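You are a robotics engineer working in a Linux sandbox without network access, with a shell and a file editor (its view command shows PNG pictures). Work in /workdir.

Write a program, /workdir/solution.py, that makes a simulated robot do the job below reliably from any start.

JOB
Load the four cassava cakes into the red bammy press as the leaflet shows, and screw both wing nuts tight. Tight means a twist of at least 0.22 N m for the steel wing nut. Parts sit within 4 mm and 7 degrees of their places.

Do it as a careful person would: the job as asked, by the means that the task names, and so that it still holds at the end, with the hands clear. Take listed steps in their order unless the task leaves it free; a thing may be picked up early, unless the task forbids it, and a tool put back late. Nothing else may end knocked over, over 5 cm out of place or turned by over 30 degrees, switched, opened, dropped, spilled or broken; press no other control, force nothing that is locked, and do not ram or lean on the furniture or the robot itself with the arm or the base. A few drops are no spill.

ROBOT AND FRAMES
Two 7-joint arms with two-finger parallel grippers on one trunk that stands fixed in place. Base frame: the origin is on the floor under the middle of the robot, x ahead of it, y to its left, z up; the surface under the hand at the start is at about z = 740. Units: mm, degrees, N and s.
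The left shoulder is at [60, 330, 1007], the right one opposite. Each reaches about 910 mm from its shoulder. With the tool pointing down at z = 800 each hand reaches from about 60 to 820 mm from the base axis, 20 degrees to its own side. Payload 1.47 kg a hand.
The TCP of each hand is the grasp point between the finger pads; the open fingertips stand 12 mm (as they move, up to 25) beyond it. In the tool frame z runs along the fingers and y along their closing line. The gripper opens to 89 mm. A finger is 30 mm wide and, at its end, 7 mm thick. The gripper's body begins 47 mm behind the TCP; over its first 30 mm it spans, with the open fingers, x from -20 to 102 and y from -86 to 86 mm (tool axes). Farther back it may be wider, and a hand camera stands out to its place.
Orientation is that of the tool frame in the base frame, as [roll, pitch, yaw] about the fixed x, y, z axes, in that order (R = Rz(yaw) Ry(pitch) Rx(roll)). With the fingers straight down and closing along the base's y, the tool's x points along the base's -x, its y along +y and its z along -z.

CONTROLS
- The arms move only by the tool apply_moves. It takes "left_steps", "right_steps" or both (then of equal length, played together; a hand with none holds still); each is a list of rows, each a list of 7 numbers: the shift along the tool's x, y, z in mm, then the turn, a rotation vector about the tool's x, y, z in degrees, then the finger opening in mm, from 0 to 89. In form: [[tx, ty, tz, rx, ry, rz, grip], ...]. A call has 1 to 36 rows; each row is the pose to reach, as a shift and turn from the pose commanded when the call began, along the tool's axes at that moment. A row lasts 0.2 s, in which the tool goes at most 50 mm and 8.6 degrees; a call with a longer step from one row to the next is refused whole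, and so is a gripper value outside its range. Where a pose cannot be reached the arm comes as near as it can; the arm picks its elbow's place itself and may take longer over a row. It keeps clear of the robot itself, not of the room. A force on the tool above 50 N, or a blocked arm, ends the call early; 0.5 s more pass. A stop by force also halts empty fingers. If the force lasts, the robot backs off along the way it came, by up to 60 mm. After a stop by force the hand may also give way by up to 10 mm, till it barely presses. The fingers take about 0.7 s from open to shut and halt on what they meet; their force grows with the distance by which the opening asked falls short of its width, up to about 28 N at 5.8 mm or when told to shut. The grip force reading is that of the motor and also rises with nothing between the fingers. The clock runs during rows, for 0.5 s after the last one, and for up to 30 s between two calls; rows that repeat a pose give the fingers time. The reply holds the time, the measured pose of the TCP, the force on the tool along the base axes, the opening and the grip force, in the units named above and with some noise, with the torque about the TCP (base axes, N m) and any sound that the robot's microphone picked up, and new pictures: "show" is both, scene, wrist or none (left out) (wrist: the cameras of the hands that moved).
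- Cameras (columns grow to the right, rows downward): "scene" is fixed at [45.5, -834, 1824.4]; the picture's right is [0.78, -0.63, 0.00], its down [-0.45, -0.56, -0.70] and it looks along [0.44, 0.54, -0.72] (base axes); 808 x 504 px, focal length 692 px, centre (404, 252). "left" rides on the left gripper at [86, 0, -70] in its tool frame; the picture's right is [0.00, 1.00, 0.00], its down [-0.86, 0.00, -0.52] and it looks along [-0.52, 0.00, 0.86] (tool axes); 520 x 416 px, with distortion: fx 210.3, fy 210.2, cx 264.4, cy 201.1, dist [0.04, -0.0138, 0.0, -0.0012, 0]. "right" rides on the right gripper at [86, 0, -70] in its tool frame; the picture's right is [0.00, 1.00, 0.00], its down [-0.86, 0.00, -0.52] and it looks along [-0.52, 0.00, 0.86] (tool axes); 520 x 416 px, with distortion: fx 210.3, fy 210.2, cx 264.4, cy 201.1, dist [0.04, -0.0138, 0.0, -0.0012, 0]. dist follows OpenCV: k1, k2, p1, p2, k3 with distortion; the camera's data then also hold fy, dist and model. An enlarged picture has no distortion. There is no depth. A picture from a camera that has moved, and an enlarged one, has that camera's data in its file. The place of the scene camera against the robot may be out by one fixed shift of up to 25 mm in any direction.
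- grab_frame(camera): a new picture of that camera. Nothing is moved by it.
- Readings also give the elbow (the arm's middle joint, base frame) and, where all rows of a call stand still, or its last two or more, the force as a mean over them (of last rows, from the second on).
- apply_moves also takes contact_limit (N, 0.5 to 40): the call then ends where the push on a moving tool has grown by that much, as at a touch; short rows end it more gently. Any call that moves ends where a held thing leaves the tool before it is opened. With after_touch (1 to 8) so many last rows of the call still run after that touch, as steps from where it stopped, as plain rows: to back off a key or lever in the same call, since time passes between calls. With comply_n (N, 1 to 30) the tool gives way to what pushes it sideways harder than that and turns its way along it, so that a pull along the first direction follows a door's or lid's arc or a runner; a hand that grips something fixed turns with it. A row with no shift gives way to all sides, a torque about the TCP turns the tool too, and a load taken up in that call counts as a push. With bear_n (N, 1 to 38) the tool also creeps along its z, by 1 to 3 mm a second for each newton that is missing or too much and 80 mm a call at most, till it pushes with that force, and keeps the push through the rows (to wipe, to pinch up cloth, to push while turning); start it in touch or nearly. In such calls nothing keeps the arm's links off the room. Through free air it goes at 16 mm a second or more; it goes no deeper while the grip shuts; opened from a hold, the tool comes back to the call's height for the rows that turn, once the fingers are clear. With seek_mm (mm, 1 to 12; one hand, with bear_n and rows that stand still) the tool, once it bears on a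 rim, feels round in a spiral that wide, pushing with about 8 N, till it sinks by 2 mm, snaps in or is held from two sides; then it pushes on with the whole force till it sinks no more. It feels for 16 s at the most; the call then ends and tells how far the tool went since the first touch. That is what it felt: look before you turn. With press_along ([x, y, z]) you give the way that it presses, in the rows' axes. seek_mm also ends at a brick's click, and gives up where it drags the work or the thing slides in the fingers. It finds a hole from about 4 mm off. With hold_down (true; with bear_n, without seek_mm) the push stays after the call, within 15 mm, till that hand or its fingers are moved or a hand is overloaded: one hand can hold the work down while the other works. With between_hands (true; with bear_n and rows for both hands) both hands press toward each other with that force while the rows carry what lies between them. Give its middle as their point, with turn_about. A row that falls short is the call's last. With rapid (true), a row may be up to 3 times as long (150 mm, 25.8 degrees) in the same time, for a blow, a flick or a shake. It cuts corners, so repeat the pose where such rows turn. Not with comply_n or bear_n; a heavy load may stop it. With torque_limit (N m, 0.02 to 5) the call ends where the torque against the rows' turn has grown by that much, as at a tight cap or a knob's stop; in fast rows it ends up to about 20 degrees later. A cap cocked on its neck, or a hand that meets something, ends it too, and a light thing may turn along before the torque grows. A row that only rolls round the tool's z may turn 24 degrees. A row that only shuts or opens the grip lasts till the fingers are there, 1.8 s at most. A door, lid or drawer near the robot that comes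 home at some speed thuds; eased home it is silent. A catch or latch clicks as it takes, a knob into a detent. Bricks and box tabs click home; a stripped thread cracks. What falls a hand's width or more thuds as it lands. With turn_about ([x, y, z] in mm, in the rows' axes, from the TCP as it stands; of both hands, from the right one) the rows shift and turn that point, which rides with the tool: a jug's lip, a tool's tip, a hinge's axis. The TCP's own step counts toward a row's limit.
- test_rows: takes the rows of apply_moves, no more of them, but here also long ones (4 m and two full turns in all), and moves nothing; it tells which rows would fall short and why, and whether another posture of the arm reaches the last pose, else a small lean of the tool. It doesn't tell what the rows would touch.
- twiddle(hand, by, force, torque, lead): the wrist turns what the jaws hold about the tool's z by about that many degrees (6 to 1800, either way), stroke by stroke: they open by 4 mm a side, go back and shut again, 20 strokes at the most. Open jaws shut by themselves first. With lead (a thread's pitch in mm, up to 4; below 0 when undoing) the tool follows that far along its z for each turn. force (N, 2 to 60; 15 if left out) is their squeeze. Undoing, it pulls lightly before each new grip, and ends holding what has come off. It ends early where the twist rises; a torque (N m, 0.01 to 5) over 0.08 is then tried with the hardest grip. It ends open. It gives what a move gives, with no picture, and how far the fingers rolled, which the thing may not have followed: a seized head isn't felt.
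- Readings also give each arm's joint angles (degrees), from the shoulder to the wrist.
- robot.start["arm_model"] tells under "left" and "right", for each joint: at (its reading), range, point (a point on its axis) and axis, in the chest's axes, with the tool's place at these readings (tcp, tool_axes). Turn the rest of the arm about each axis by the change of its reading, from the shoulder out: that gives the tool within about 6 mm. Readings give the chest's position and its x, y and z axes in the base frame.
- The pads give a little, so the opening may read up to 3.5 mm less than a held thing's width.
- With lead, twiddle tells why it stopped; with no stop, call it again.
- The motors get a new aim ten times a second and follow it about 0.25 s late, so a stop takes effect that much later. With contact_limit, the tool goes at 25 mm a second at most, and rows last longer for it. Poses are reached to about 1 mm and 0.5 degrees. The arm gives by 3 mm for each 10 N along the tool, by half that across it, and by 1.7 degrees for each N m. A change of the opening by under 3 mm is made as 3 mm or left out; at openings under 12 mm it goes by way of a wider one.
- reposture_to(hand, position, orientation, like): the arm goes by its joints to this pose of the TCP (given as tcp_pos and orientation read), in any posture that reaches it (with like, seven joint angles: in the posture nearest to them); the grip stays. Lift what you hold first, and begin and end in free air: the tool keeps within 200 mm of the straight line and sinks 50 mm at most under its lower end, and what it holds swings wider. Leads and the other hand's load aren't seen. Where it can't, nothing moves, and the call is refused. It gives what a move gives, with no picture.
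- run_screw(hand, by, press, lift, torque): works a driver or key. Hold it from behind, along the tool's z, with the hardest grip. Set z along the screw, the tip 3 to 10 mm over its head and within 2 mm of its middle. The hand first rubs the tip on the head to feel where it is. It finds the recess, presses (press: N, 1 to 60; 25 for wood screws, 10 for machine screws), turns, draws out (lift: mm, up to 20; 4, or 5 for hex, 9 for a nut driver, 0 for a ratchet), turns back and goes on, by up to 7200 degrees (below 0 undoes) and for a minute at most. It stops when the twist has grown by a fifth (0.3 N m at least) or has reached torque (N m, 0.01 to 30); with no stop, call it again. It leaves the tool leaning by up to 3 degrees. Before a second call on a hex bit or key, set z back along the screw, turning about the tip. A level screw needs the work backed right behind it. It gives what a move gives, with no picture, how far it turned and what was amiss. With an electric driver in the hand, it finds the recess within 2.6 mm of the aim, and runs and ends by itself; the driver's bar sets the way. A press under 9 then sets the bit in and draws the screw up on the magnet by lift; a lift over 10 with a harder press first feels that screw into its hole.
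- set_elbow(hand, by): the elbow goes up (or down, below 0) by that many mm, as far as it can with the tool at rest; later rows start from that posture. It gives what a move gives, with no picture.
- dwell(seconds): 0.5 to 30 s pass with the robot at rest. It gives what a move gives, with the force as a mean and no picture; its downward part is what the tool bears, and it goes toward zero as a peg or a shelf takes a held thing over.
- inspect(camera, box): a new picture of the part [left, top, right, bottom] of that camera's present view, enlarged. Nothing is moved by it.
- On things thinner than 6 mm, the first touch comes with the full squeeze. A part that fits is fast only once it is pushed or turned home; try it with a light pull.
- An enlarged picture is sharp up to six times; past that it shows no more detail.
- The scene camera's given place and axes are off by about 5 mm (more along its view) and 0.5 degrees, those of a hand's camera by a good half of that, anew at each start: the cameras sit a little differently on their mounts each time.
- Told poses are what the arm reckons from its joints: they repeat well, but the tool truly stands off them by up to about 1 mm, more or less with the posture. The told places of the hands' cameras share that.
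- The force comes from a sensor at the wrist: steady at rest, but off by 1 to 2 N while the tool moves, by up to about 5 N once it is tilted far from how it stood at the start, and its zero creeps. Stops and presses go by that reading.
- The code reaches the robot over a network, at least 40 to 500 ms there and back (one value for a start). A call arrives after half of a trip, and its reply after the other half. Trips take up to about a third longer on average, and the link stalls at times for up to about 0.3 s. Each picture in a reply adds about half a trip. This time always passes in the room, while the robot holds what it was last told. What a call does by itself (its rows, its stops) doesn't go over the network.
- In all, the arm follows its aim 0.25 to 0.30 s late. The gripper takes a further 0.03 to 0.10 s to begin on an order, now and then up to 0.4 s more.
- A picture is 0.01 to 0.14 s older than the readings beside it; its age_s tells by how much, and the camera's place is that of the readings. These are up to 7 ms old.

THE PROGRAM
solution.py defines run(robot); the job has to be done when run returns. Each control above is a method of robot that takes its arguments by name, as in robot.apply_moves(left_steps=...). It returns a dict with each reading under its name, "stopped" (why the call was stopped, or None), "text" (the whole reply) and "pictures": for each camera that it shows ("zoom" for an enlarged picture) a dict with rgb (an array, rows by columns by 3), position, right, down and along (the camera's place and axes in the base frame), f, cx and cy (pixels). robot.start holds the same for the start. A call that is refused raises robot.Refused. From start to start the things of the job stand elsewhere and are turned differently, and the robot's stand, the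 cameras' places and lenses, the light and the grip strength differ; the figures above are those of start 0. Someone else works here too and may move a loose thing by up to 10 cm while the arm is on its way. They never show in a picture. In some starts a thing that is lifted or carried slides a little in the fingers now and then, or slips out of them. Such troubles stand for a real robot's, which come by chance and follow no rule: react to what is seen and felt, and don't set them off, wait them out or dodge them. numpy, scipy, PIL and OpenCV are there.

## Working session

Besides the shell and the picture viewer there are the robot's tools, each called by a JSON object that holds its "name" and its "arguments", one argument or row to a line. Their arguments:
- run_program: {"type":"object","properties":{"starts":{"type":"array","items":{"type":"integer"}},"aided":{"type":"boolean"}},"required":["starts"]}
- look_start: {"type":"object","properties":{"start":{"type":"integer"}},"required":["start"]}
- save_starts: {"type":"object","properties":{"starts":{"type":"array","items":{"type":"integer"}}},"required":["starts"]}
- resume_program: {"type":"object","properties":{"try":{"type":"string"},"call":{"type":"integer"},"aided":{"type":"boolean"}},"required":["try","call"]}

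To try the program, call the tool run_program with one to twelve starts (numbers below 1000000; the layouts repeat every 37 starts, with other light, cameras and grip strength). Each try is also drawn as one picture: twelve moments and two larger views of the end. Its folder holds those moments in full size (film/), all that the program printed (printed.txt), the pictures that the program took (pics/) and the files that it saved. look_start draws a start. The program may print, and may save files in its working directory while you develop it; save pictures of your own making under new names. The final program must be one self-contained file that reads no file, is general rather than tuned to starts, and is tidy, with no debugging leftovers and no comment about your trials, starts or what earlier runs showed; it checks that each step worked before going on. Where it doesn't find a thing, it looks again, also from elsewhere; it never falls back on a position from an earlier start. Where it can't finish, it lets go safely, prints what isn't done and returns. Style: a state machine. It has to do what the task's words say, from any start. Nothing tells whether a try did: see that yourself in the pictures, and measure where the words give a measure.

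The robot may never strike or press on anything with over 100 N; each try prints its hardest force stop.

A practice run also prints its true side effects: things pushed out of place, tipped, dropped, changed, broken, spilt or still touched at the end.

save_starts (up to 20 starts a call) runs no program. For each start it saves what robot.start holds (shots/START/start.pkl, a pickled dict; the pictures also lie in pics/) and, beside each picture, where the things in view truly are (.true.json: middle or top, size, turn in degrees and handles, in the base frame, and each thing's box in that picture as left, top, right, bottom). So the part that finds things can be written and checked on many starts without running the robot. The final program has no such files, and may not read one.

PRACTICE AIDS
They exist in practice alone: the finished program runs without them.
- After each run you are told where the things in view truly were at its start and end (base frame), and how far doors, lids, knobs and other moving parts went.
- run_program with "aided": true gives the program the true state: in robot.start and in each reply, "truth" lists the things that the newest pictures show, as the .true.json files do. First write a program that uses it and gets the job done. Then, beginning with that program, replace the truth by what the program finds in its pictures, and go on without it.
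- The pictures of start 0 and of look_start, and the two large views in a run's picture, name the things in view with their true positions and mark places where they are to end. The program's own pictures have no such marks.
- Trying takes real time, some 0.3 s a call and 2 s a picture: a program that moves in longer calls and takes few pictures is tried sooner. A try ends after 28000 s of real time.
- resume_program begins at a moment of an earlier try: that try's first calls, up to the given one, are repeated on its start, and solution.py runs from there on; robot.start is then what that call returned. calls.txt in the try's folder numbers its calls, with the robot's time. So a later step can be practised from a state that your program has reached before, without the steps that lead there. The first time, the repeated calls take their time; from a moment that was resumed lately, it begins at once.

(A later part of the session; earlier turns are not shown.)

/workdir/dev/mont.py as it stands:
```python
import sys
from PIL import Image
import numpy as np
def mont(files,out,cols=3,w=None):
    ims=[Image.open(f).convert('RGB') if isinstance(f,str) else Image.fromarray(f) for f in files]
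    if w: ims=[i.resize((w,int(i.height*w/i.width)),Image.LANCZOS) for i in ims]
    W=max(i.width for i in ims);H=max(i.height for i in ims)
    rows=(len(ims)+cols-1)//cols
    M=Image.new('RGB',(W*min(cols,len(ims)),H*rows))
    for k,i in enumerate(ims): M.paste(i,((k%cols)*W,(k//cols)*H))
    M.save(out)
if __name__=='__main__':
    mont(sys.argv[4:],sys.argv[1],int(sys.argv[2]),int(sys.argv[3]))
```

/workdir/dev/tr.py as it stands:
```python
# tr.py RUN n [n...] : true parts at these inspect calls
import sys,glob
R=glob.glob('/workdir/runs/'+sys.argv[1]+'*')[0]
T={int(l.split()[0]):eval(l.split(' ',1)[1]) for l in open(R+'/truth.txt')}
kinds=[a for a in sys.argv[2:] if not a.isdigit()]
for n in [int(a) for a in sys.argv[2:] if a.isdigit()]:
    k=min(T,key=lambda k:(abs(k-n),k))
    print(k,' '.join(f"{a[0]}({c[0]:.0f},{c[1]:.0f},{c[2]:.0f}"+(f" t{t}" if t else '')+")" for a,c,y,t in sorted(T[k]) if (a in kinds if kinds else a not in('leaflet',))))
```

{"name": "run_program", "arguments": {
  "starts": [3,6,13,14],
  "aided": true
}}

```text
start 3: the program ran to its end; ended at 1063 s after 509 calls; force stops 0; side effects: none; picture: runs/020_start3/film.png
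truly, at the start (base frame, mm): press ring middle [480.0, 267.0, 758.0], turned 132.0 degrees; cassava cake middle [550.0, -336.0, 755.0], turned -84.0 degrees; wooden plunger middle [676.0, 87.0, 760.0], turned -75.0 degrees; press ring middle [563.0, 172.0, 758.0], turned -3.0 degrees; cassava cake middle [558.0, -416.0, 755.0], turned -84.0 degrees; wooden plunger middle [723.0, -27.0, 760.0], turned -61.0 degrees; press ring middle [605.0, 254.0, 758.0], turned 123.0 degrees; cassava cake middle [630.0, -328.0, 755.0], turned -84.0 degrees; wooden plunger middle [675.0, -95.0, 760.0], turned -78.0 degrees; press ring middle [764.0, 204.0, 758.0], turned -33.0 degrees; cassava cake middle [638.0, -408.0, 755.0], turned -84.0 degrees; wooden plunger middle [679.0, -198.0, 760.0], turned -78.0 degrees; press bar middle [473.0, 5.0, 749.0], turned -72.0 degrees; steel wing nut middle [826.0, 305.0, 749.0], turned -84.0 degrees; steel wing nut middle [737.0, -274.0, 751.0], turned -75.0 degrees
truly, at the end (base frame, mm): press ring middle [594.0, 28.0, 778.0], turned 112.0 degrees; cassava cake middle [592.0, -36.0, 771.0], turned -50.0 degrees; wooden plunger middle [594.0, -105.0, 802.0], turned -95.0 degrees; press ring middle [594.0, -169.0, 778.0], turned -64.0 degrees; wooden plunger middle [594.0, 29.0, 802.0], turned -52.0 degrees; press ring middle [593.0, -37.0, 778.0], turned 93.0 degrees; cassava cake middle [593.0, -169.0, 771.0], turned -60.0 degrees; wooden plunger middle [592.0, -38.0, 802.0], turned -68.0 degrees; press ring middle [593.0, -104.0, 778.0], turned -62.0 degrees; cassava cake middle [593.0, -105.0, 771.0], turned -59.0 degrees; wooden plunger middle [595.0, -168.0, 802.0], turned -68.0 degrees; press bar middle [592.0, -71.0,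 831.0], turned -90.0 degrees; steel wing nut middle [593.0, 82.0, 851.0], turned 18.0 degrees; steel wing nut middle [593.0, -224.0, 852.0], turned 120.0 degrees; leaflet middle [892.0, -71.0, 873.0], turned -90.0 degrees; blue enamel tray middle [594.0, -372.0, 746.0], turned -84.0 degrees
Step 'fetch' did not work out: the fingers missed the nut
Step 'fetch' did not work out: the fingers missed the nut
The press is loaded and both nuts are tight.
real 911 846 calls 509

start 6: the program ran to its end; ended at 931 s after 439 calls; force stops 0; side effects: none; picture: runs/020_start6/film.png
truly, at the start (base frame, mm): press ring middle [373.0, 29.0, 758.0], turned 83.0 degrees; cassava cake middle [620.0, -506.0, 755.0], turned -99.0 degrees; wooden plunger middle [821.0, 106.0, 760.0], turned 81.0 degrees; press ring middle [608.0, 23.0, 758.0], turned -157.0 degrees; cassava cake middle [607.0, -585.0, 755.0], turned -99.0 degrees; wooden plunger middle [664.0, -310.0, 760.0], turned -77.0 degrees; press ring middle [594.0, 246.0, 758.0], turned -137.0 degrees; cassava cake middle [699.0, -519.0, 755.0], turned -99.0 degrees; wooden plunger middle [714.0, -135.0, 760.0], turned -65.0 degrees; press ring middle [685.0, 68.0, 758.0], turned 16.0 degrees; cassava cake middle [686.0, -598.0, 755.0], turned -99.0 degrees; wooden plunger middle [677.0, -55.0, 760.0], turned -94.0 degrees; press bar middle [467.0, -306.0, 749.0], turned 111.0 degrees; steel wing nut middle [486.0, -147.0, 749.0], turned -169.0 degrees; steel wing nut middle [717.0, -405.0, 751.0], turned -93.0 degrees
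truly, at the end (base frame, mm): press ring middle [593.0, -245.0, 778.0], turned 45.0 degrees; cassava cake middle [592.0, -114.0, 771.0], turned -60.0 degrees; wooden plunger middle [593.0, -245.0, 802.0], turned 51.0 degrees; press ring middle [592.0, -310.0, 778.0], turned -176.0 degrees; wooden plunger middle [593.0, -113.0, 802.0], turned -57.0 degrees; press ring middle [592.0, -179.0, 778.0], turned -61.0 degrees; cassava cake middle [593.0, -311.0, 771.0], turned -83.0 degrees; wooden plunger middle [592.0, -179.0, 802.0], turned -63.0 degrees; press ring middle [593.0, -114.0, 778.0], turned -4.0 degrees; wooden plunger middle [591.0, -311.0, 802.0], turned -110.0 degrees; press bar middle [594.0, -212.0, 831.0], turned 90.0 degrees; steel wing nut middle [593.0, -59.0, 852.0], turned -150.0 degrees; steel wing nut middle [593.0, -365.0, 851.0], turned -75.0 degrees; leaflet middle [892.0, -212.0, 873.0], turned -90.0 degrees
Step 'carry' did not work out: stopped in row 16 (left hand): the held thing left the tool; the commanded pose is now the measured one
Step 'carry' did not work out: stopped in row 5 (right hand): the held thing left the tool; the commanded pose is now the measured one
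The press is loaded and both nuts are tight.
real 816 768 calls 439

start 13: the program ran to its end; ended at 1081 s after 474 calls; force stops 0; side effects: none; picture: runs/020_start13/film.png
truly, at the start (base frame, mm): press ring middle [553.0, 128.0, 758.0], turned 90.0 degrees; cassava cake middle [695.0, -472.0, 755.0], turned -73.0 degrees; wooden plunger middle [764.0, 28.0, 760.0], turned 131.0 degrees; press ring middle [707.0, 274.0, 758.0], turned 65.0 degrees; cassava cake middle [718.0, -549.0, 755.0], turned -73.0 degrees; wooden plunger middle [748.0, 179.0, 760.0], turned 32.0 degrees; press ring middle [611.0, 208.0, 758.0], turned 18.0 degrees; cassava cake middle [771.0, -449.0, 755.0], turned -73.0 degrees; wooden plunger middle [781.0, -100.0, 760.0], turned -74.0 degrees; press ring middle [677.0, 69.0, 758.0], turned 77.0 degrees; cassava cake middle [795.0, -525.0, 755.0], turned -73.0 degrees; wooden plunger middle [743.0, -236.0, 760.0], turned -112.0 degrees; press bar middle [532.0, -153.0, 749.0], turned -89.0 degrees; steel wing nut middle [854.0, 146.0, 749.0], turned 38.0 degrees; steel wing nut middle [779.0, -326.0, 751.0], turned -90.0 degrees
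truly, at the end (base frame, mm): press ring middle [664.0, -175.0, 778.0], turned 60.0 degrees; cassava cake middle [665.0, -42.0, 771.0], turned -30.0 degrees; wooden plunger middle [663.0, -107.0, 802.0], turned 120.0 degrees; press ring middle [665.0, -42.0, 778.0], turned 45.0 degrees; wooden plunger middle [666.0, -42.0, 802.0], turned 13.0 degrees; press ring middle [663.0, -240.0, 778.0], turned -71.0 degrees; cassava cake middle [664.0, -176.0, 771.0], turned -62.0 degrees; wooden plunger middle [663.0, -239.0, 802.0], turned -85.0 degrees; press ring middle [663.0, -107.0, 778.0], turned 89.0 degrees; cassava cake middle [663.0, -240.0, 771.0], turned -56.0 degrees; wooden plunger middle [664.0, -174.0, 802.0], turned -102.0 degrees; press bar middle [664.0, -141.0, 831.0], turned -90.0 degrees; steel wing nut middle [664.0, 12.0, 852.0], turned -51.0 degrees; steel wing nut middle [664.0, -294.0, 851.0], turned -49.0 degrees; leaflet middle [961.0, -139.0, 873.0], turned -90.0 degrees
Step 'fetch' did not work out: the fingers missed the nut
The press is loaded and both nuts are tight; the last look was unclear.
real 915 855 calls 474

start 14: the program ran to its end; ended at 1377 s after 528 calls; force stops 0; side effects: none; picture: runs/020_start14/film.png
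truly, at the start (base frame, mm): press ring middle [713.0, 216.0, 758.0], turned -165.0 degrees; cassava cake middle [570.0, -549.0, 755.0], turned -73.0 degrees; wooden plunger middle [536.0, 49.0, 760.0], turned 29.0 degrees; press ring middle [402.0, 27.0, 758.0], turned 123.0 degrees; cassava cake middle [593.0, -625.0, 755.0], turned -73.0 degrees; wooden plunger middle [667.0, -91.0, 760.0], turned -104.0 degrees; press ring middle [554.0, 149.0, 758.0], turned -126.0 degrees; cassava cake middle [647.0, -526.0, 755.0], turned -73.0 degrees; wooden plunger middle [700.0, -243.0, 760.0], turned -60.0 degrees; press ring middle [702.0, 23.0, 758.0], turned -84.0 degrees; cassava cake middle [670.0, -602.0, 755.0], turned -73.0 degrees; wooden plunger middle [676.0, -334.0, 760.0], turned -121.0 degrees; press bar middle [439.0, -228.0, 749.0], turned 65.0 degrees; steel wing nut middle [768.0, 100.0, 749.0], turned 128.0 degrees; steel wing nut middle [495.0, -471.0, 749.0], turned -128.0 degrees
truly, at the end (base frame, mm): press ring middle [593.0, -112.0, 778.0], turned 165.0 degrees; wooden plunger middle [592.0, -311.0, 802.0], turned -6.0 degrees; press ring middle [593.0, -245.0, 778.0], turned 83.0 degrees; wooden plunger middle [594.0, -245.0, 802.0], turned -114.0 degrees; press ring middle [593.0, -311.0, 778.0], turned -166.0 degrees; wooden plunger middle [593.0, -178.0, 802.0], turned -50.0 degrees; press ring middle [593.0, -179.0, 778.0], turned -63.0 degrees; wooden plunger middle [593.0, -112.0, 802.0], turned -95.0 degrees; press bar middle [592.0, -213.0, 831.0], turned 90.0 degrees; steel wing nut middle [593.0, -59.0, 851.0], turned -22.0 degrees; steel wing nut middle [593.0, -365.0, 851.0], turned -14.0 degrees; leaflet middle [892.0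, -212.0, 873.0], turned -90.0 degrees
Step 'carry' did not work out: stopped in row 15 (right hand): the held thing left the tool; the commanded pose is now the measured one
Step 'fetch' did not work out: the fingers missed the nut
The press is loaded and both nuts are tight.
real 1232 1040 calls 528
```

```bash
cd /workdir; dev/sm.sh 020 | sed -E 's/the commanded pose is now the measured one//; s/stopped in row [0-9]+ \((left|right) hand\): //' | awk 'length($0)>48 || /==|nut|bar/' | cut -c1-420
```

```text
== /workdir/runs/020_start13
34 ring l3 c15 [705 273 758 ] 0 t10 10 lowered:@47[0.6, 0.0, 7.0] sought:@48[-0.8, -0.6, 0.0] 
64 ring r1 c13 [554 127 758 ] 0 t0 0 tgt@73:0.2,[-0.1, -0.2, 0.0] lowered:@78[0.8, -0.0, 7.1] sought:@79[1.7, 0.6, 0.1] 
82 ring r0 c22 [611 208 758 ] 0 t20 20 tgt@90:0.16,[0.2, -0.9, -0.4] lowered:@92[0.5, 0.1, 6.9] sought:@93[1.7, 2.4, -0.0] 
96 cake r3 c16 [696 -472 755 ] 0 t0 0 tgt@103:0.21,[-0.8, 0.6, 0.0] slot@111:cake3,0.5 NUDGE@111 @114 nudged: left 0.0; slot@117:cake3,0.71 SEARCH@117 slot@119:cake0,0.0 slot@119:cake1,0.14 slot@119:cake2,0.22 
132 cake r2 c15 [719 -549 755 ] 0 t10 10 tgt@139:0.31,[0.4, 0.1, -0.1] 
170 plunger l3 c19 [752 180 760 ] 0 t10 10 pick@173:[-5, -2, 0] 
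186 plunger l2 c22 [762 26 760 ] 0 t20 20 tgt@194:0.55,[-0.2, 0.1, 0.4] lowered:@199[0.8, -0.4, 12.8] sought:@200[-1.7, 0.8, -3.5] untangle 
237 bar r0 c20 [534 -153 749 ] 0 t0 0 @239 stud 1.0 88 [ 2.45  1.15 -0.  ]; @240 stud 0.86 70 [ 2.17  1.93 -0.  ]; @252 wiggled: off [-0.05  0.07 -2.6 ]; slot@255:bar0,0.65 
255 nut r0 c6 [779 -326 751 ] 0 t10 10 
269 nut l1 c29 [669 76 751 ] 0 t10 10 
273 nut lN c71 [853 144 748] 87 t45 45 held@280:0.85,[-1, 1, 2],86.3 @282 set down: left 0.3; 
285 nut lN c47 [605 157 749] 92 t38 46 untangle pick@289:[0, 0, 0]False 
289 nut lN c52 [605 157 749] 92 t45 39 @295 TROUBLE the fingers missed the nut; SEARCH@297 slot@299:nut1,0.0 
299 nut lN c87 [609 155 748] 89 t45 36 held@306:0.63,[-1, -2, 5],5.4 @308 set down: left 0.2; 
311 nut l1 c7 [603 160 751 ] 0 t0 0 held@321:0.56,[-1, -1, 1],0.7 tgt@321:0.32,[-0.1, 0.7, -0.1] lowered:@323[0.6, -0.3, 2.5] sought:@324[-2.8, -0.9, -0.1] turn@371:1665/1660F turn@414:1581/1576F turn@436:583/1316T turn@460:543/1263T turn@470:25/897T REVIEW@472 slot@474:bar0,0.53
== /workdir/runs/020_start14
92 cake r3 c16 [645 -527 755 ] 0 t0 0 slot@108:cake3,0.7 NUDGE@108 @112 nudged: left 0.7; 
176 plunger r0 c18 [535 48 760 ] 0 t10 10 lowered:@186[1.1, 0.2, 12.9] sought:@187[2.0, 1.7, -3.6] 
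219 bar r0 c20 [438 -228 749 ] 0 t0 0 @221 stud 0.1 88 [0.39 2.08 0.  ]; lowered:@233[0.7, 0.1, 2.6] @235 wiggled: off [ 0.11  0.43 -0.88]; 
238 nut lN c60 [766 97 748] 90 t20 20 held@246:0.9,[0, -1, 1],90.1 @248 set down: left 0.3; 
251 nut rN c41 [493 -472 748] 88 t0 0 held@261:0.85,[0, 1, 1],87.4 @263 set down: left -0.0; 
266 nut lN c46 [590 87 748] 88 t38 42 held@274:0.82,[2, -1, -1],8.0 @276 set down: left 0.3; 
279 nut l1 c1 [589 83 751 ] 0 t0 0 
294 nut rN c45 [444 -422 749 ] 87 t45 42 untangle @302 TROUBLE the held thing left the tool; the commanded pose is now the measured o; held@303:0.37,[10, 2, 9],47.7 SEARCH@305 slot@307:nut0,0.0 
307 nut rN c9 [401 -417 747] 123 t0 0 held@314:0.86,[0, 0, 0],123.9 @316 set down: left 0.8; 
319 nut rN c23 [411 -423 747] 122 t0 0 held@327:0.86,[0, 0, 0],121.4 @329 set down: left 0.2; 
332 nut rN c19 [410 -423 748] 120 t30 30 held@340:0.88,[0, 0, 0],119.1 @342 set down: left 0.4; 
345 nut rN c32 [411 -423 747] 122 t0 0 @350 TROUBLE the fingers missed the nut; SEARCH@352 slot@354:nut0,0.0 
354 nut rN c9 [397 -426 746 ] 122 t0 0 held@361:0.86,[0, 1, 0],122.1 @363 set down: left 0.6; 
366 nut rN c53 [416 -427 749] 89 t45 36 held@373:0.79,[-3, 1, 3],6.9 @375 set down: left 0.4; 
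378 nut r0 c6 [411 -423 751 ] 0 t0 0 turn@431:1609/1611F turn@475:1604/1606F turn@497:715/1438T turn@515:493/1466T turn@524:24/1025T REVIEW@526
== /workdir/runs/020_start3
62 ring l1 c16 [767 204 758 ] 0 t10 10 pick@65:[-4, 1, 0] 
121 cake r1 c16 [637 -408 755 ] 0 t0 0 slot@136:cake1,0.49 NUDGE@136 @139 nudged: left 0.3; slot@142:cake1,0.59 SEARCH@142 slot@144:cake1,0.85 slot@144:cake3,0.0 
218 bar r0 c18 [474 5 749 ] 0 t0 0 @221 stud 0.89 88 [ 0.06 -1.69 -0.  ]; @222 stud 0.93 71 [-0.06 -1.96 -0.  ]; @237 wiggled: off [ 0.2   0.15 -2.13]; slot@240:bar0,0.7 
240 nut r0 c15 [737 -275 751 ] 0 t0 0 
253 nut lN c55 [826 306 748] 91 t20 20 untangle held@266:0.93,[0, -1, 1],91.0 @268 set down: left -0.2; 
271 nut lN c48 [620 232 748] 90 t45 37 @276 TROUBLE the fingers missed the nut; SEARCH@278 untangle slot@282:nut1,0.0 
282 nut rN c58 [617 227 749] 89 t38 43 pick@285:[0, 0, 0]False 
285 nut rN c96 [617 227 749] 89 t38 43 pick@287:[0, 0, 0]False 
287 nut lN c97 [617 227 749] 89 t45 36 @293 TROUBLE the fingers missed the nut; SEARCH@295 slot@297:nut1,0.0 
297 nut rN c135 [614 240 749] 88 t38 42 untangle pick@301:[0, 0, 0]False 
301 nut rN c139 [614 240 749] 88 t45 35 pick@304:[0, 0, 0]False 
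304 nut rN c176 [614 240 749] 88 t45 35 pick@306:[0, 0, 0]False 
306 nut rN c177 [614 240 749] 88 t38 42 pick@309:[0, 0, 0]False 
309 nut rN c214 [614 240 749] 88 t38 42 pick@311:[0, 0, 0]False 
311 nut rN c219 [614 240 749] 88 t45 35 pick@314:[0, 0, 0]False 
314 nut rN c256 [614 240 749] 88 t45 35 pick@316:[0, 0, 0]False 
316 nut rN c257 [614 240 749] 88 t38 42 pick@319:[0, 0, 0]False 
319 nut rN c294 [614 240 749] 88 t38 42 pick@321:[0, 0, 0]False 
321 nut rN c299 [614 240 749] 88 t45 35 pick@324:[0, 0, 0]False 
324 nut rN c336 [614 240 749] 88 t45 35 pick@326:[0, 0, 0]False 
326 nut rN c337 [614 240 749] 88 t38 42 pick@329:[0, 0, 0]False 
329 nut rN c374 [614 240 749] 88 t38 42 pick@331:[0, 0, 0]False 
331 nut rN c379 [614 240 749] 88 t45 35 held@340:0.79,[-2, -1, 1],7.6 @342 set down: left 0.5; 
345 nut l1 c2 [413 80 751 ] 0 t0 0 untangle 
349 nut r1 c4 [413 81 751 ] 0 t0 0 lowered:@360[-0.5, 0.7, 1.7] turn@402:1594/1589F turn@453:1782/1776F turn@474:636/1369T turn@493:434/1085T turn@504:23/750T REVIEW@506
== /workdir/runs/020_start6
35 ring l3 c14 [595 244 758 ] 0 t10 10 @42 TROUBLE the held thing left the tool; the commanded pose is now the measured on; held@43:0.24,[1, -1, 0],5.5 SEARCH@45 slot@47:ring0,0.0 slot@47:ring1,0.0 slot@47:ring2,0.0 slot@47:ring3,0.33 
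78 ring r1 c13 [373 29 758 ] 0 t0 0 @85 TROUBLE the held thing left the tool; the commanded pose is now the measured on; held@86:0.26,[0, 0, -1],1.2 SEARCH@88 slot@90:ring1,0.0 slot@90:ring2,0.0 
90 ring r1 c14 [371 47 758 ] 0 t0 0 held@99:0.94,[0, 0, 5],0.4 
132 cake r0 c16 [698 -519 755 ] 0 t0 0 held@139:0.92,[1, -1, 5],0.3 
174 plunger r2 c18 [714 -139 760 ] 0 t10 10 pick@176:[0, 4, 0] lowered:@185[0.2, 0.2, 12.4] sought:@186[-2.6, -0.3, -7.2] 
189 plunger r0 c19 [677 -56 760 ] 0 t10 10 tgt@196:0.22,[-0.5, -0.7, -0.0] lowered:@198[0.8, 0.3, 13.4] sought:@199[-1.5, -2.3, -6.5] 
234 bar r0 c20 [468 -306 749 ] 0 t0 0 @237 stud 0.1 48 [-1.28  0.72  0.  ]; @249 wiggled: off [ 0.23 -0.39 -2.  ]; 
252 nut r0 c6 [716 -405 751 ] 0 t10 10 
268 nut rN c47 [486 -147 749] 90 t38 44 held@275:0.9,[0, -1, 1],7.0 @277 set down: left 0.3; 
280 nut l1 c1 [441 -155 751 ] 0 t0 0 turn@341:1776/1771F turn@391:1706/1700F turn@408:488/1054T turn@426:432/1460T turn@435:23/1219T REVIEW@437
```

```bash
cd /workdir; R=runs/020_start; python dev/mont.py /tmp/m.png 4 400 ${R}13/dbg/{073,090,103,139,194,321}.jpg ${R}6/dbg/{196,237}.jpg ${R}14/dbg/221.jpg ${R}3/dbg/{285,301,306}.jpg; grep -h '# calibrated' ${R}{13,6,14}/log.txt | cut -c1-150
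```

```text
[27] # calibrated right True [-2.68 -2.14  3.88 -0.09 -0.21 -0.04] [ 664.5  -140.94  740.  ]
[34] # calibrated left True [-1.43 -0.28 -0.61 -0.11 -0.03 -0.09] [ 662.05 -142.11  740.  ]
[28] # calibrated right True [ 2.17 -1.15  2.59 -0.03 -0.21 -0.11] [ 592.89 -212.43  740.  ]
[35] # calibrated left True [ 1.67  2.75  4.54 -0.35 -0.08  0.37] [ 592.36 -212.15  740.  ]
[28] # calibrated right True [-1.    1.2   3.57 -0.13 -0.1  -0.04] [ 592.6  -212.59  740.  ]
[35] # calibrated left True [-1.95 -3.39 -1.14  0.33  0.16  0.03] [ 592.32 -213.75  740.  ]
```

View /tmp/m.png

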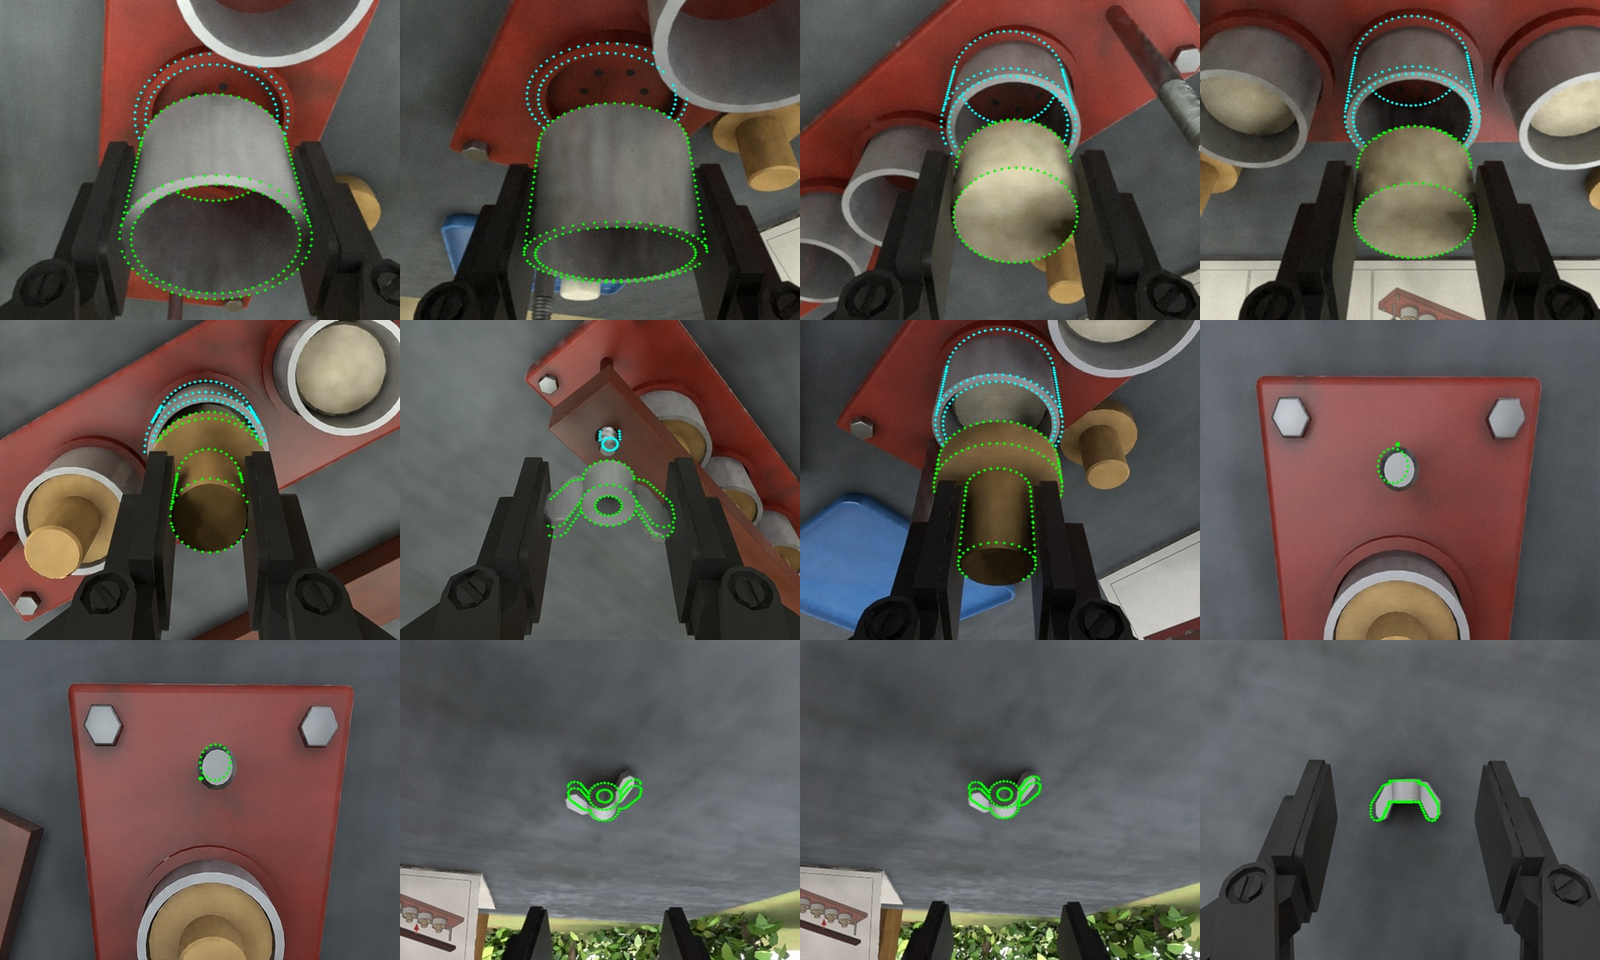

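```bash
cd /workdir; R=runs/020_start; s(){ awk -v a=$2 -v b=$3 '{k=substr($1,2,length($1)-2)+0} k>=a && k<=b' $R$1/log.txt | grep -v '==' | sed -E 's/ q \[[^]]*\]//; s/\{.contact_limit.: /c/' | cut -c1-140; }; s 3 273 277; s 3 290 293; s 13 291 295; s 14 299 303; for a in "3 271 273 282 291 297 335 345" "13 285 289 291 299 301" "14 294 297 307 309 319 332 345 354 366"; do set -- $a; st=$1; shift; python dev/tr.py 020_start$st "$@" nut | cut -c1-90; done; python dev/mont.py /tmp/m.png 4 400 ${R}3/dbg/{273,290,340}.jpg ${R}13/dbg/{289,291,306}.jpg ${R}14/dbg/{297,303,309,314,347,373}.jpg
```

```text
[273] l inspect [132, 152, 392, 360]
[273] # pick shift [ 0.51 -0.77  0.33] 2 True gap 12.0
[274] l apply 3  t530 [611.6, 224.9, 812.0] [-177.9, -43.8, 33.1] F [0.8, -0.5, 0.8] op 53.5 52.7 0.2 
[275] l apply 11 c6} t533 [611.3, 225.8, 769.4] [-177.9, -43.8, 33.1] F [0.9, -0.4, 0.7] op 53.5 52.7 0.1 
[276] l apply 3  t534 [611.7, 226.0, 769.8] [-177.4, -43.5, 32.6] F [0.7, -0.1, 0.8] op 30.5 30.9 0.3 stopped in row 2 (left hand): the held
[276] # TROUBLE the fingers missed the nut
[277] l apply 1  t535 [611.9, 226.2, 770.2] [-177.5, -43.6, 32.6] F [0.7, -0.2, 0.7] op 42.9 42.8 0.0 
[290] l inspect [132, 153, 392, 361]
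[290] # pick shift [ 0.04 -1.95  0.12] 4 True gap 12.0
[291] l apply 3  t586 [606.9, 222.8, 812.2] [-177.4, -44.6, 18.5] F [0.7, -0.5, 0.7] op 53.5 54.1 0.1 
[292] l apply 11 c6} t589 [606.7, 221.4, 769.7] [-177.4, -44.5, 18.5] F [0.6, -0.4, 0.8] op 53.5 54.1 0.2 
[293] l apply 3  t592 [608.0, 220.7, 774.1] [-177.5, -44.6, 18.2] F [-0.2, -0.9, 3.5] op 30.5 29.2 0.5 stopped in row 3 (left hand): the hel
[293] # TROUBLE the fingers missed the nut
[291] l apply 8  t675 [600.2, 147.6, 840.4] [180.0, -44.9, 67.0] F [-0.2, 0.2, 0.5] op 53.5 53.3 0.0 
[292] l inspect [133, 152, 393, 360]
[292] # pick shift [0.67 0.03 0.51] 3 True gap 12.0
[293] l apply 3  t677 [602.1, 147.4, 813.0] [178.7, -42.6, 68.4] F [0.0, 0.3, 0.3] op 53.5 53.3 0.1 
[294] l apply 11 c6} t680 [601.6, 147.5, 771.9] [179.3, -42.1, 68.1] F [-0.3, 0.5, 0.3] op 53.5 53.3 0.1 
[295] l apply 3  t682 [602.6, 147.2, 774.3] [178.9, -42.1, 68.4] F [-0.8, 0.7, 5.0] op 30.5 30.4 0.9 
[295] # TROUBLE the fingers missed the nut
[299] r apply 3  t708 [440.9, -409.3, 810.9] [176.0, -47.8, -66.2] F [-0.4, 0.0, 0.4] op 53.5 53.5 0.0 
[300] r apply 11 c6} t711 [440.7, -410.5, 769.4] [176.0, -47.8, -65.7] F [-0.3, 0.0, 0.4] op 53.5 53.5 0.1 
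[301] r apply 3  t714 [440.7, -410.3, 769.4] [176.0, -47.8, -65.7] F [-0.4, -0.1, 0.4] op 30.5 39.2 21.8 
[302] r apply 23  t718 [445.1, -429.8, 829.6] [179.3, 7.0, -69.5] F [-0.1, -0.1, 0.2] op 30.5 29.0 0.0 stopped in row 15 (right hand): the h
[302] # TROUBLE stopped in row 15 (right hand): the held thing left the tool; the commanded pose is now the measured one
[303] r inspect [157, 154, 367, 322]
[303] # held 0.37 99 [9.6  1.52 9.26] lean 47.7
271 n(593,-224,858) n(620,231,748 t90)
273 n(593,-224,858) n(620,231,748 t90)
282 n(593,-224,858) n(618,226,748 t90)
290 n(593,-224,858) n(618,226,748 t90)
297 n(593,-224,858) n(614,239,748 t90)
334 n(593,-224,858) n(614,239,748 t90)
345 n(413,80,751) n(593,-224,858)
285 n(608,158,748 t90) n(664,-294,858)
289 n(608,158,748 t90) n(664,-294,858)
292 n(608,158,748 t90) n(664,-294,858)
299 n(611,156,748 t90) n(664,-294,858)
301 n(611,156,748 t90) n(664,-294,858)
294 n(445,-422,748 t90) n(593,-59,859)
298 n(445,-422,748 t90) n(593,-59,859)
307 n(402,-418,748 t122) n(593,-59,859)
309 n(402,-418,748 t122) n(593,-59,859)
319 n(412,-423,748 t122) n(593,-59,859)
332 n(412,-423,748 t122) n(593,-59,859)
345 n(412,-423,748 t122) n(593,-59,859)
354 n(398,-426,748 t122) n(593,-59,859)
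366 n(417,-426,748 t90) n(593,-59,859)Traceback (most recent call last):
  File "/workdir/dev/mont.py", line 13, in <module>
    mont(sys.argv[4:],sys.argv[1],int(sys.argv[2]),int(sys.argv[3]))
    ~~~~^^^^^^^^^^^^^^^^^^^^^^^^^^^^^^^^^^^^^^^^^^^^^^^^^^^^^^^^^^^^
  File "/workdir/dev/mont.py", line 5, in mont
    ims=[Image.open(f).convert('RGB') if isinstance(f,str) else Image.fromarray(f) for f in files]
         ~~~~~~~~~~^^^
    fp = builtins.open(filename, "rb")
FileNotFoundError: [Errno 2] No such file or directory: 'runs/020_start13/dbg/291.jpg'
```

View /tmp/m.png

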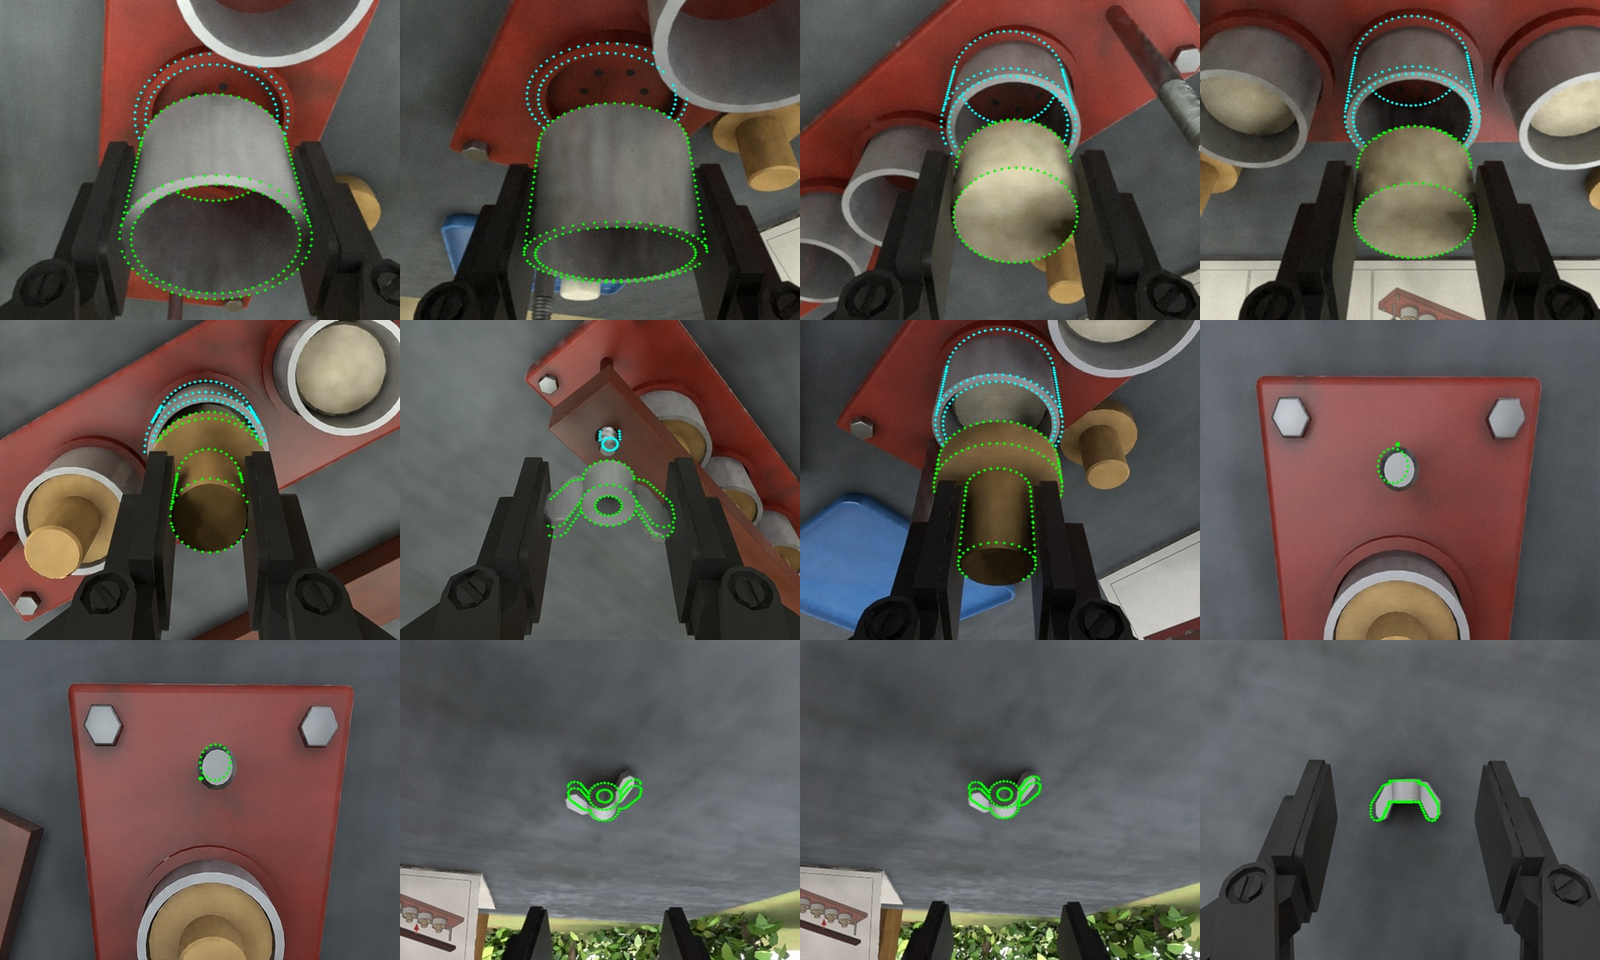

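```bash
cd /workdir; R=runs/020_start; python dev/tr.py 020_start13 111 117 119 cake | cut -c1-100;  python dev/tr.py 020_start14 108 115 cake| cut -c1-100; python dev/tr.py 020_start3 136 142 144 cake| cut -c1-100; python dev/tr.py 020_start6 183 189 202 plunger cake;  awk '{k=substr($1,2,length($1)-2)+0} k>=184 && k<=187' ${R}6/log.txt | grep -v '==' | sed -E 's/ q \[[^]]*\]//' | cut -c1-330; python dev/mont.py /tmp/m.png 4 400 ${R}13/dbg/{111,117,474}.jpg ${R}14/dbg/108.jpg ${R}3/dbg/{136,142}.jpg ${R}6/dbg/{176,182}.jpg
```

```text
111 c(665,-42,771) c(718,-549,755) c(771,-449,755) c(795,-525,755)
117 c(664,-42,771) c(718,-549,755) c(771,-449,755) c(795,-525,755)
119 c(664,-42,771) c(718,-549,755) c(771,-449,755) c(795,-525,755)
108 c(570,-549,755) c(593,-625,755) c(594,-113,771) c(670,-602,755)
115 c(570,-549,755) c(593,-625,755) c(594,-113,771) c(670,-602,755)
136 c(558,-416,755) c(592,-169,771) c(592,-36,771) c(593,-104,777 t14)
142 c(558,-416,755) c(592,-169,771) c(592,-105,771) c(592,-36,771)
144 c(558,-416,755) c(592,-169,771) c(592,-105,771) c(592,-36,771)
189 c(591,-114,771) c(592,-246,771) c(592,-178,771) c(594,-310,771) p(591,-178,802) p(664,-310,760) p(677,-55,760) p(821,106,760)
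189 c(591,-114,771) c(592,-246,771) c(592,-178,771) c(594,-310,771) p(591,-178,802) p(664,-310,760) p(677,-55,760) p(821,106,760)
202 c(591,-114,771) c(592,-246,771) c(592,-178,771) c(593,-311,771) p(591,-311,802) p(591,-178,802) p(664,-310,760) p(821,106,760)
[184] r apply 2  t377 [591.6, -176.6, 845.9] [179.8, 8.4, 119.8] F [-0.1, -0.2, 0.0] op 13.0 22.0 21.1 
[185] r apply 14 {'contact_limit': 4} t378 [591.9, -176.6, 840.4] [179.8, 8.4, 119.8] F [-0.3, -0.6, 0.7] op 13.0 22.0 20.3 stopped in row 6 (right hand): the force on the tool changed by as much as was asked; the commanded pose now lies on the row's line, as far along as t
[185] # lowered: off [ 0.2  0.2 12.4] lift 0.0
[186] r apply 2 {'bear_n': 6, 'seek_mm': 4} t398 [589.1, -177.1, 820.8] [-179.9, 8.7, 121.5] F [0.3, -1.0, 6.3] op 13.0 22.0 21.1 
[186]     {'stopped': None, 'clock': 397.8, 'the right tool went since the first touch': [-2.3, -0.4, -0.7]} T [0.11, -0.07, 0.01]
[186] # sought: off [-2.6 -0.3 -7.2]
[187] r apply 1  t400 [589.5, -177.6, 821.3] [-179.9, 8.7, 121.5] F [0.6, -1.7, 1.2] op 30.0 29.2 0.0 
```

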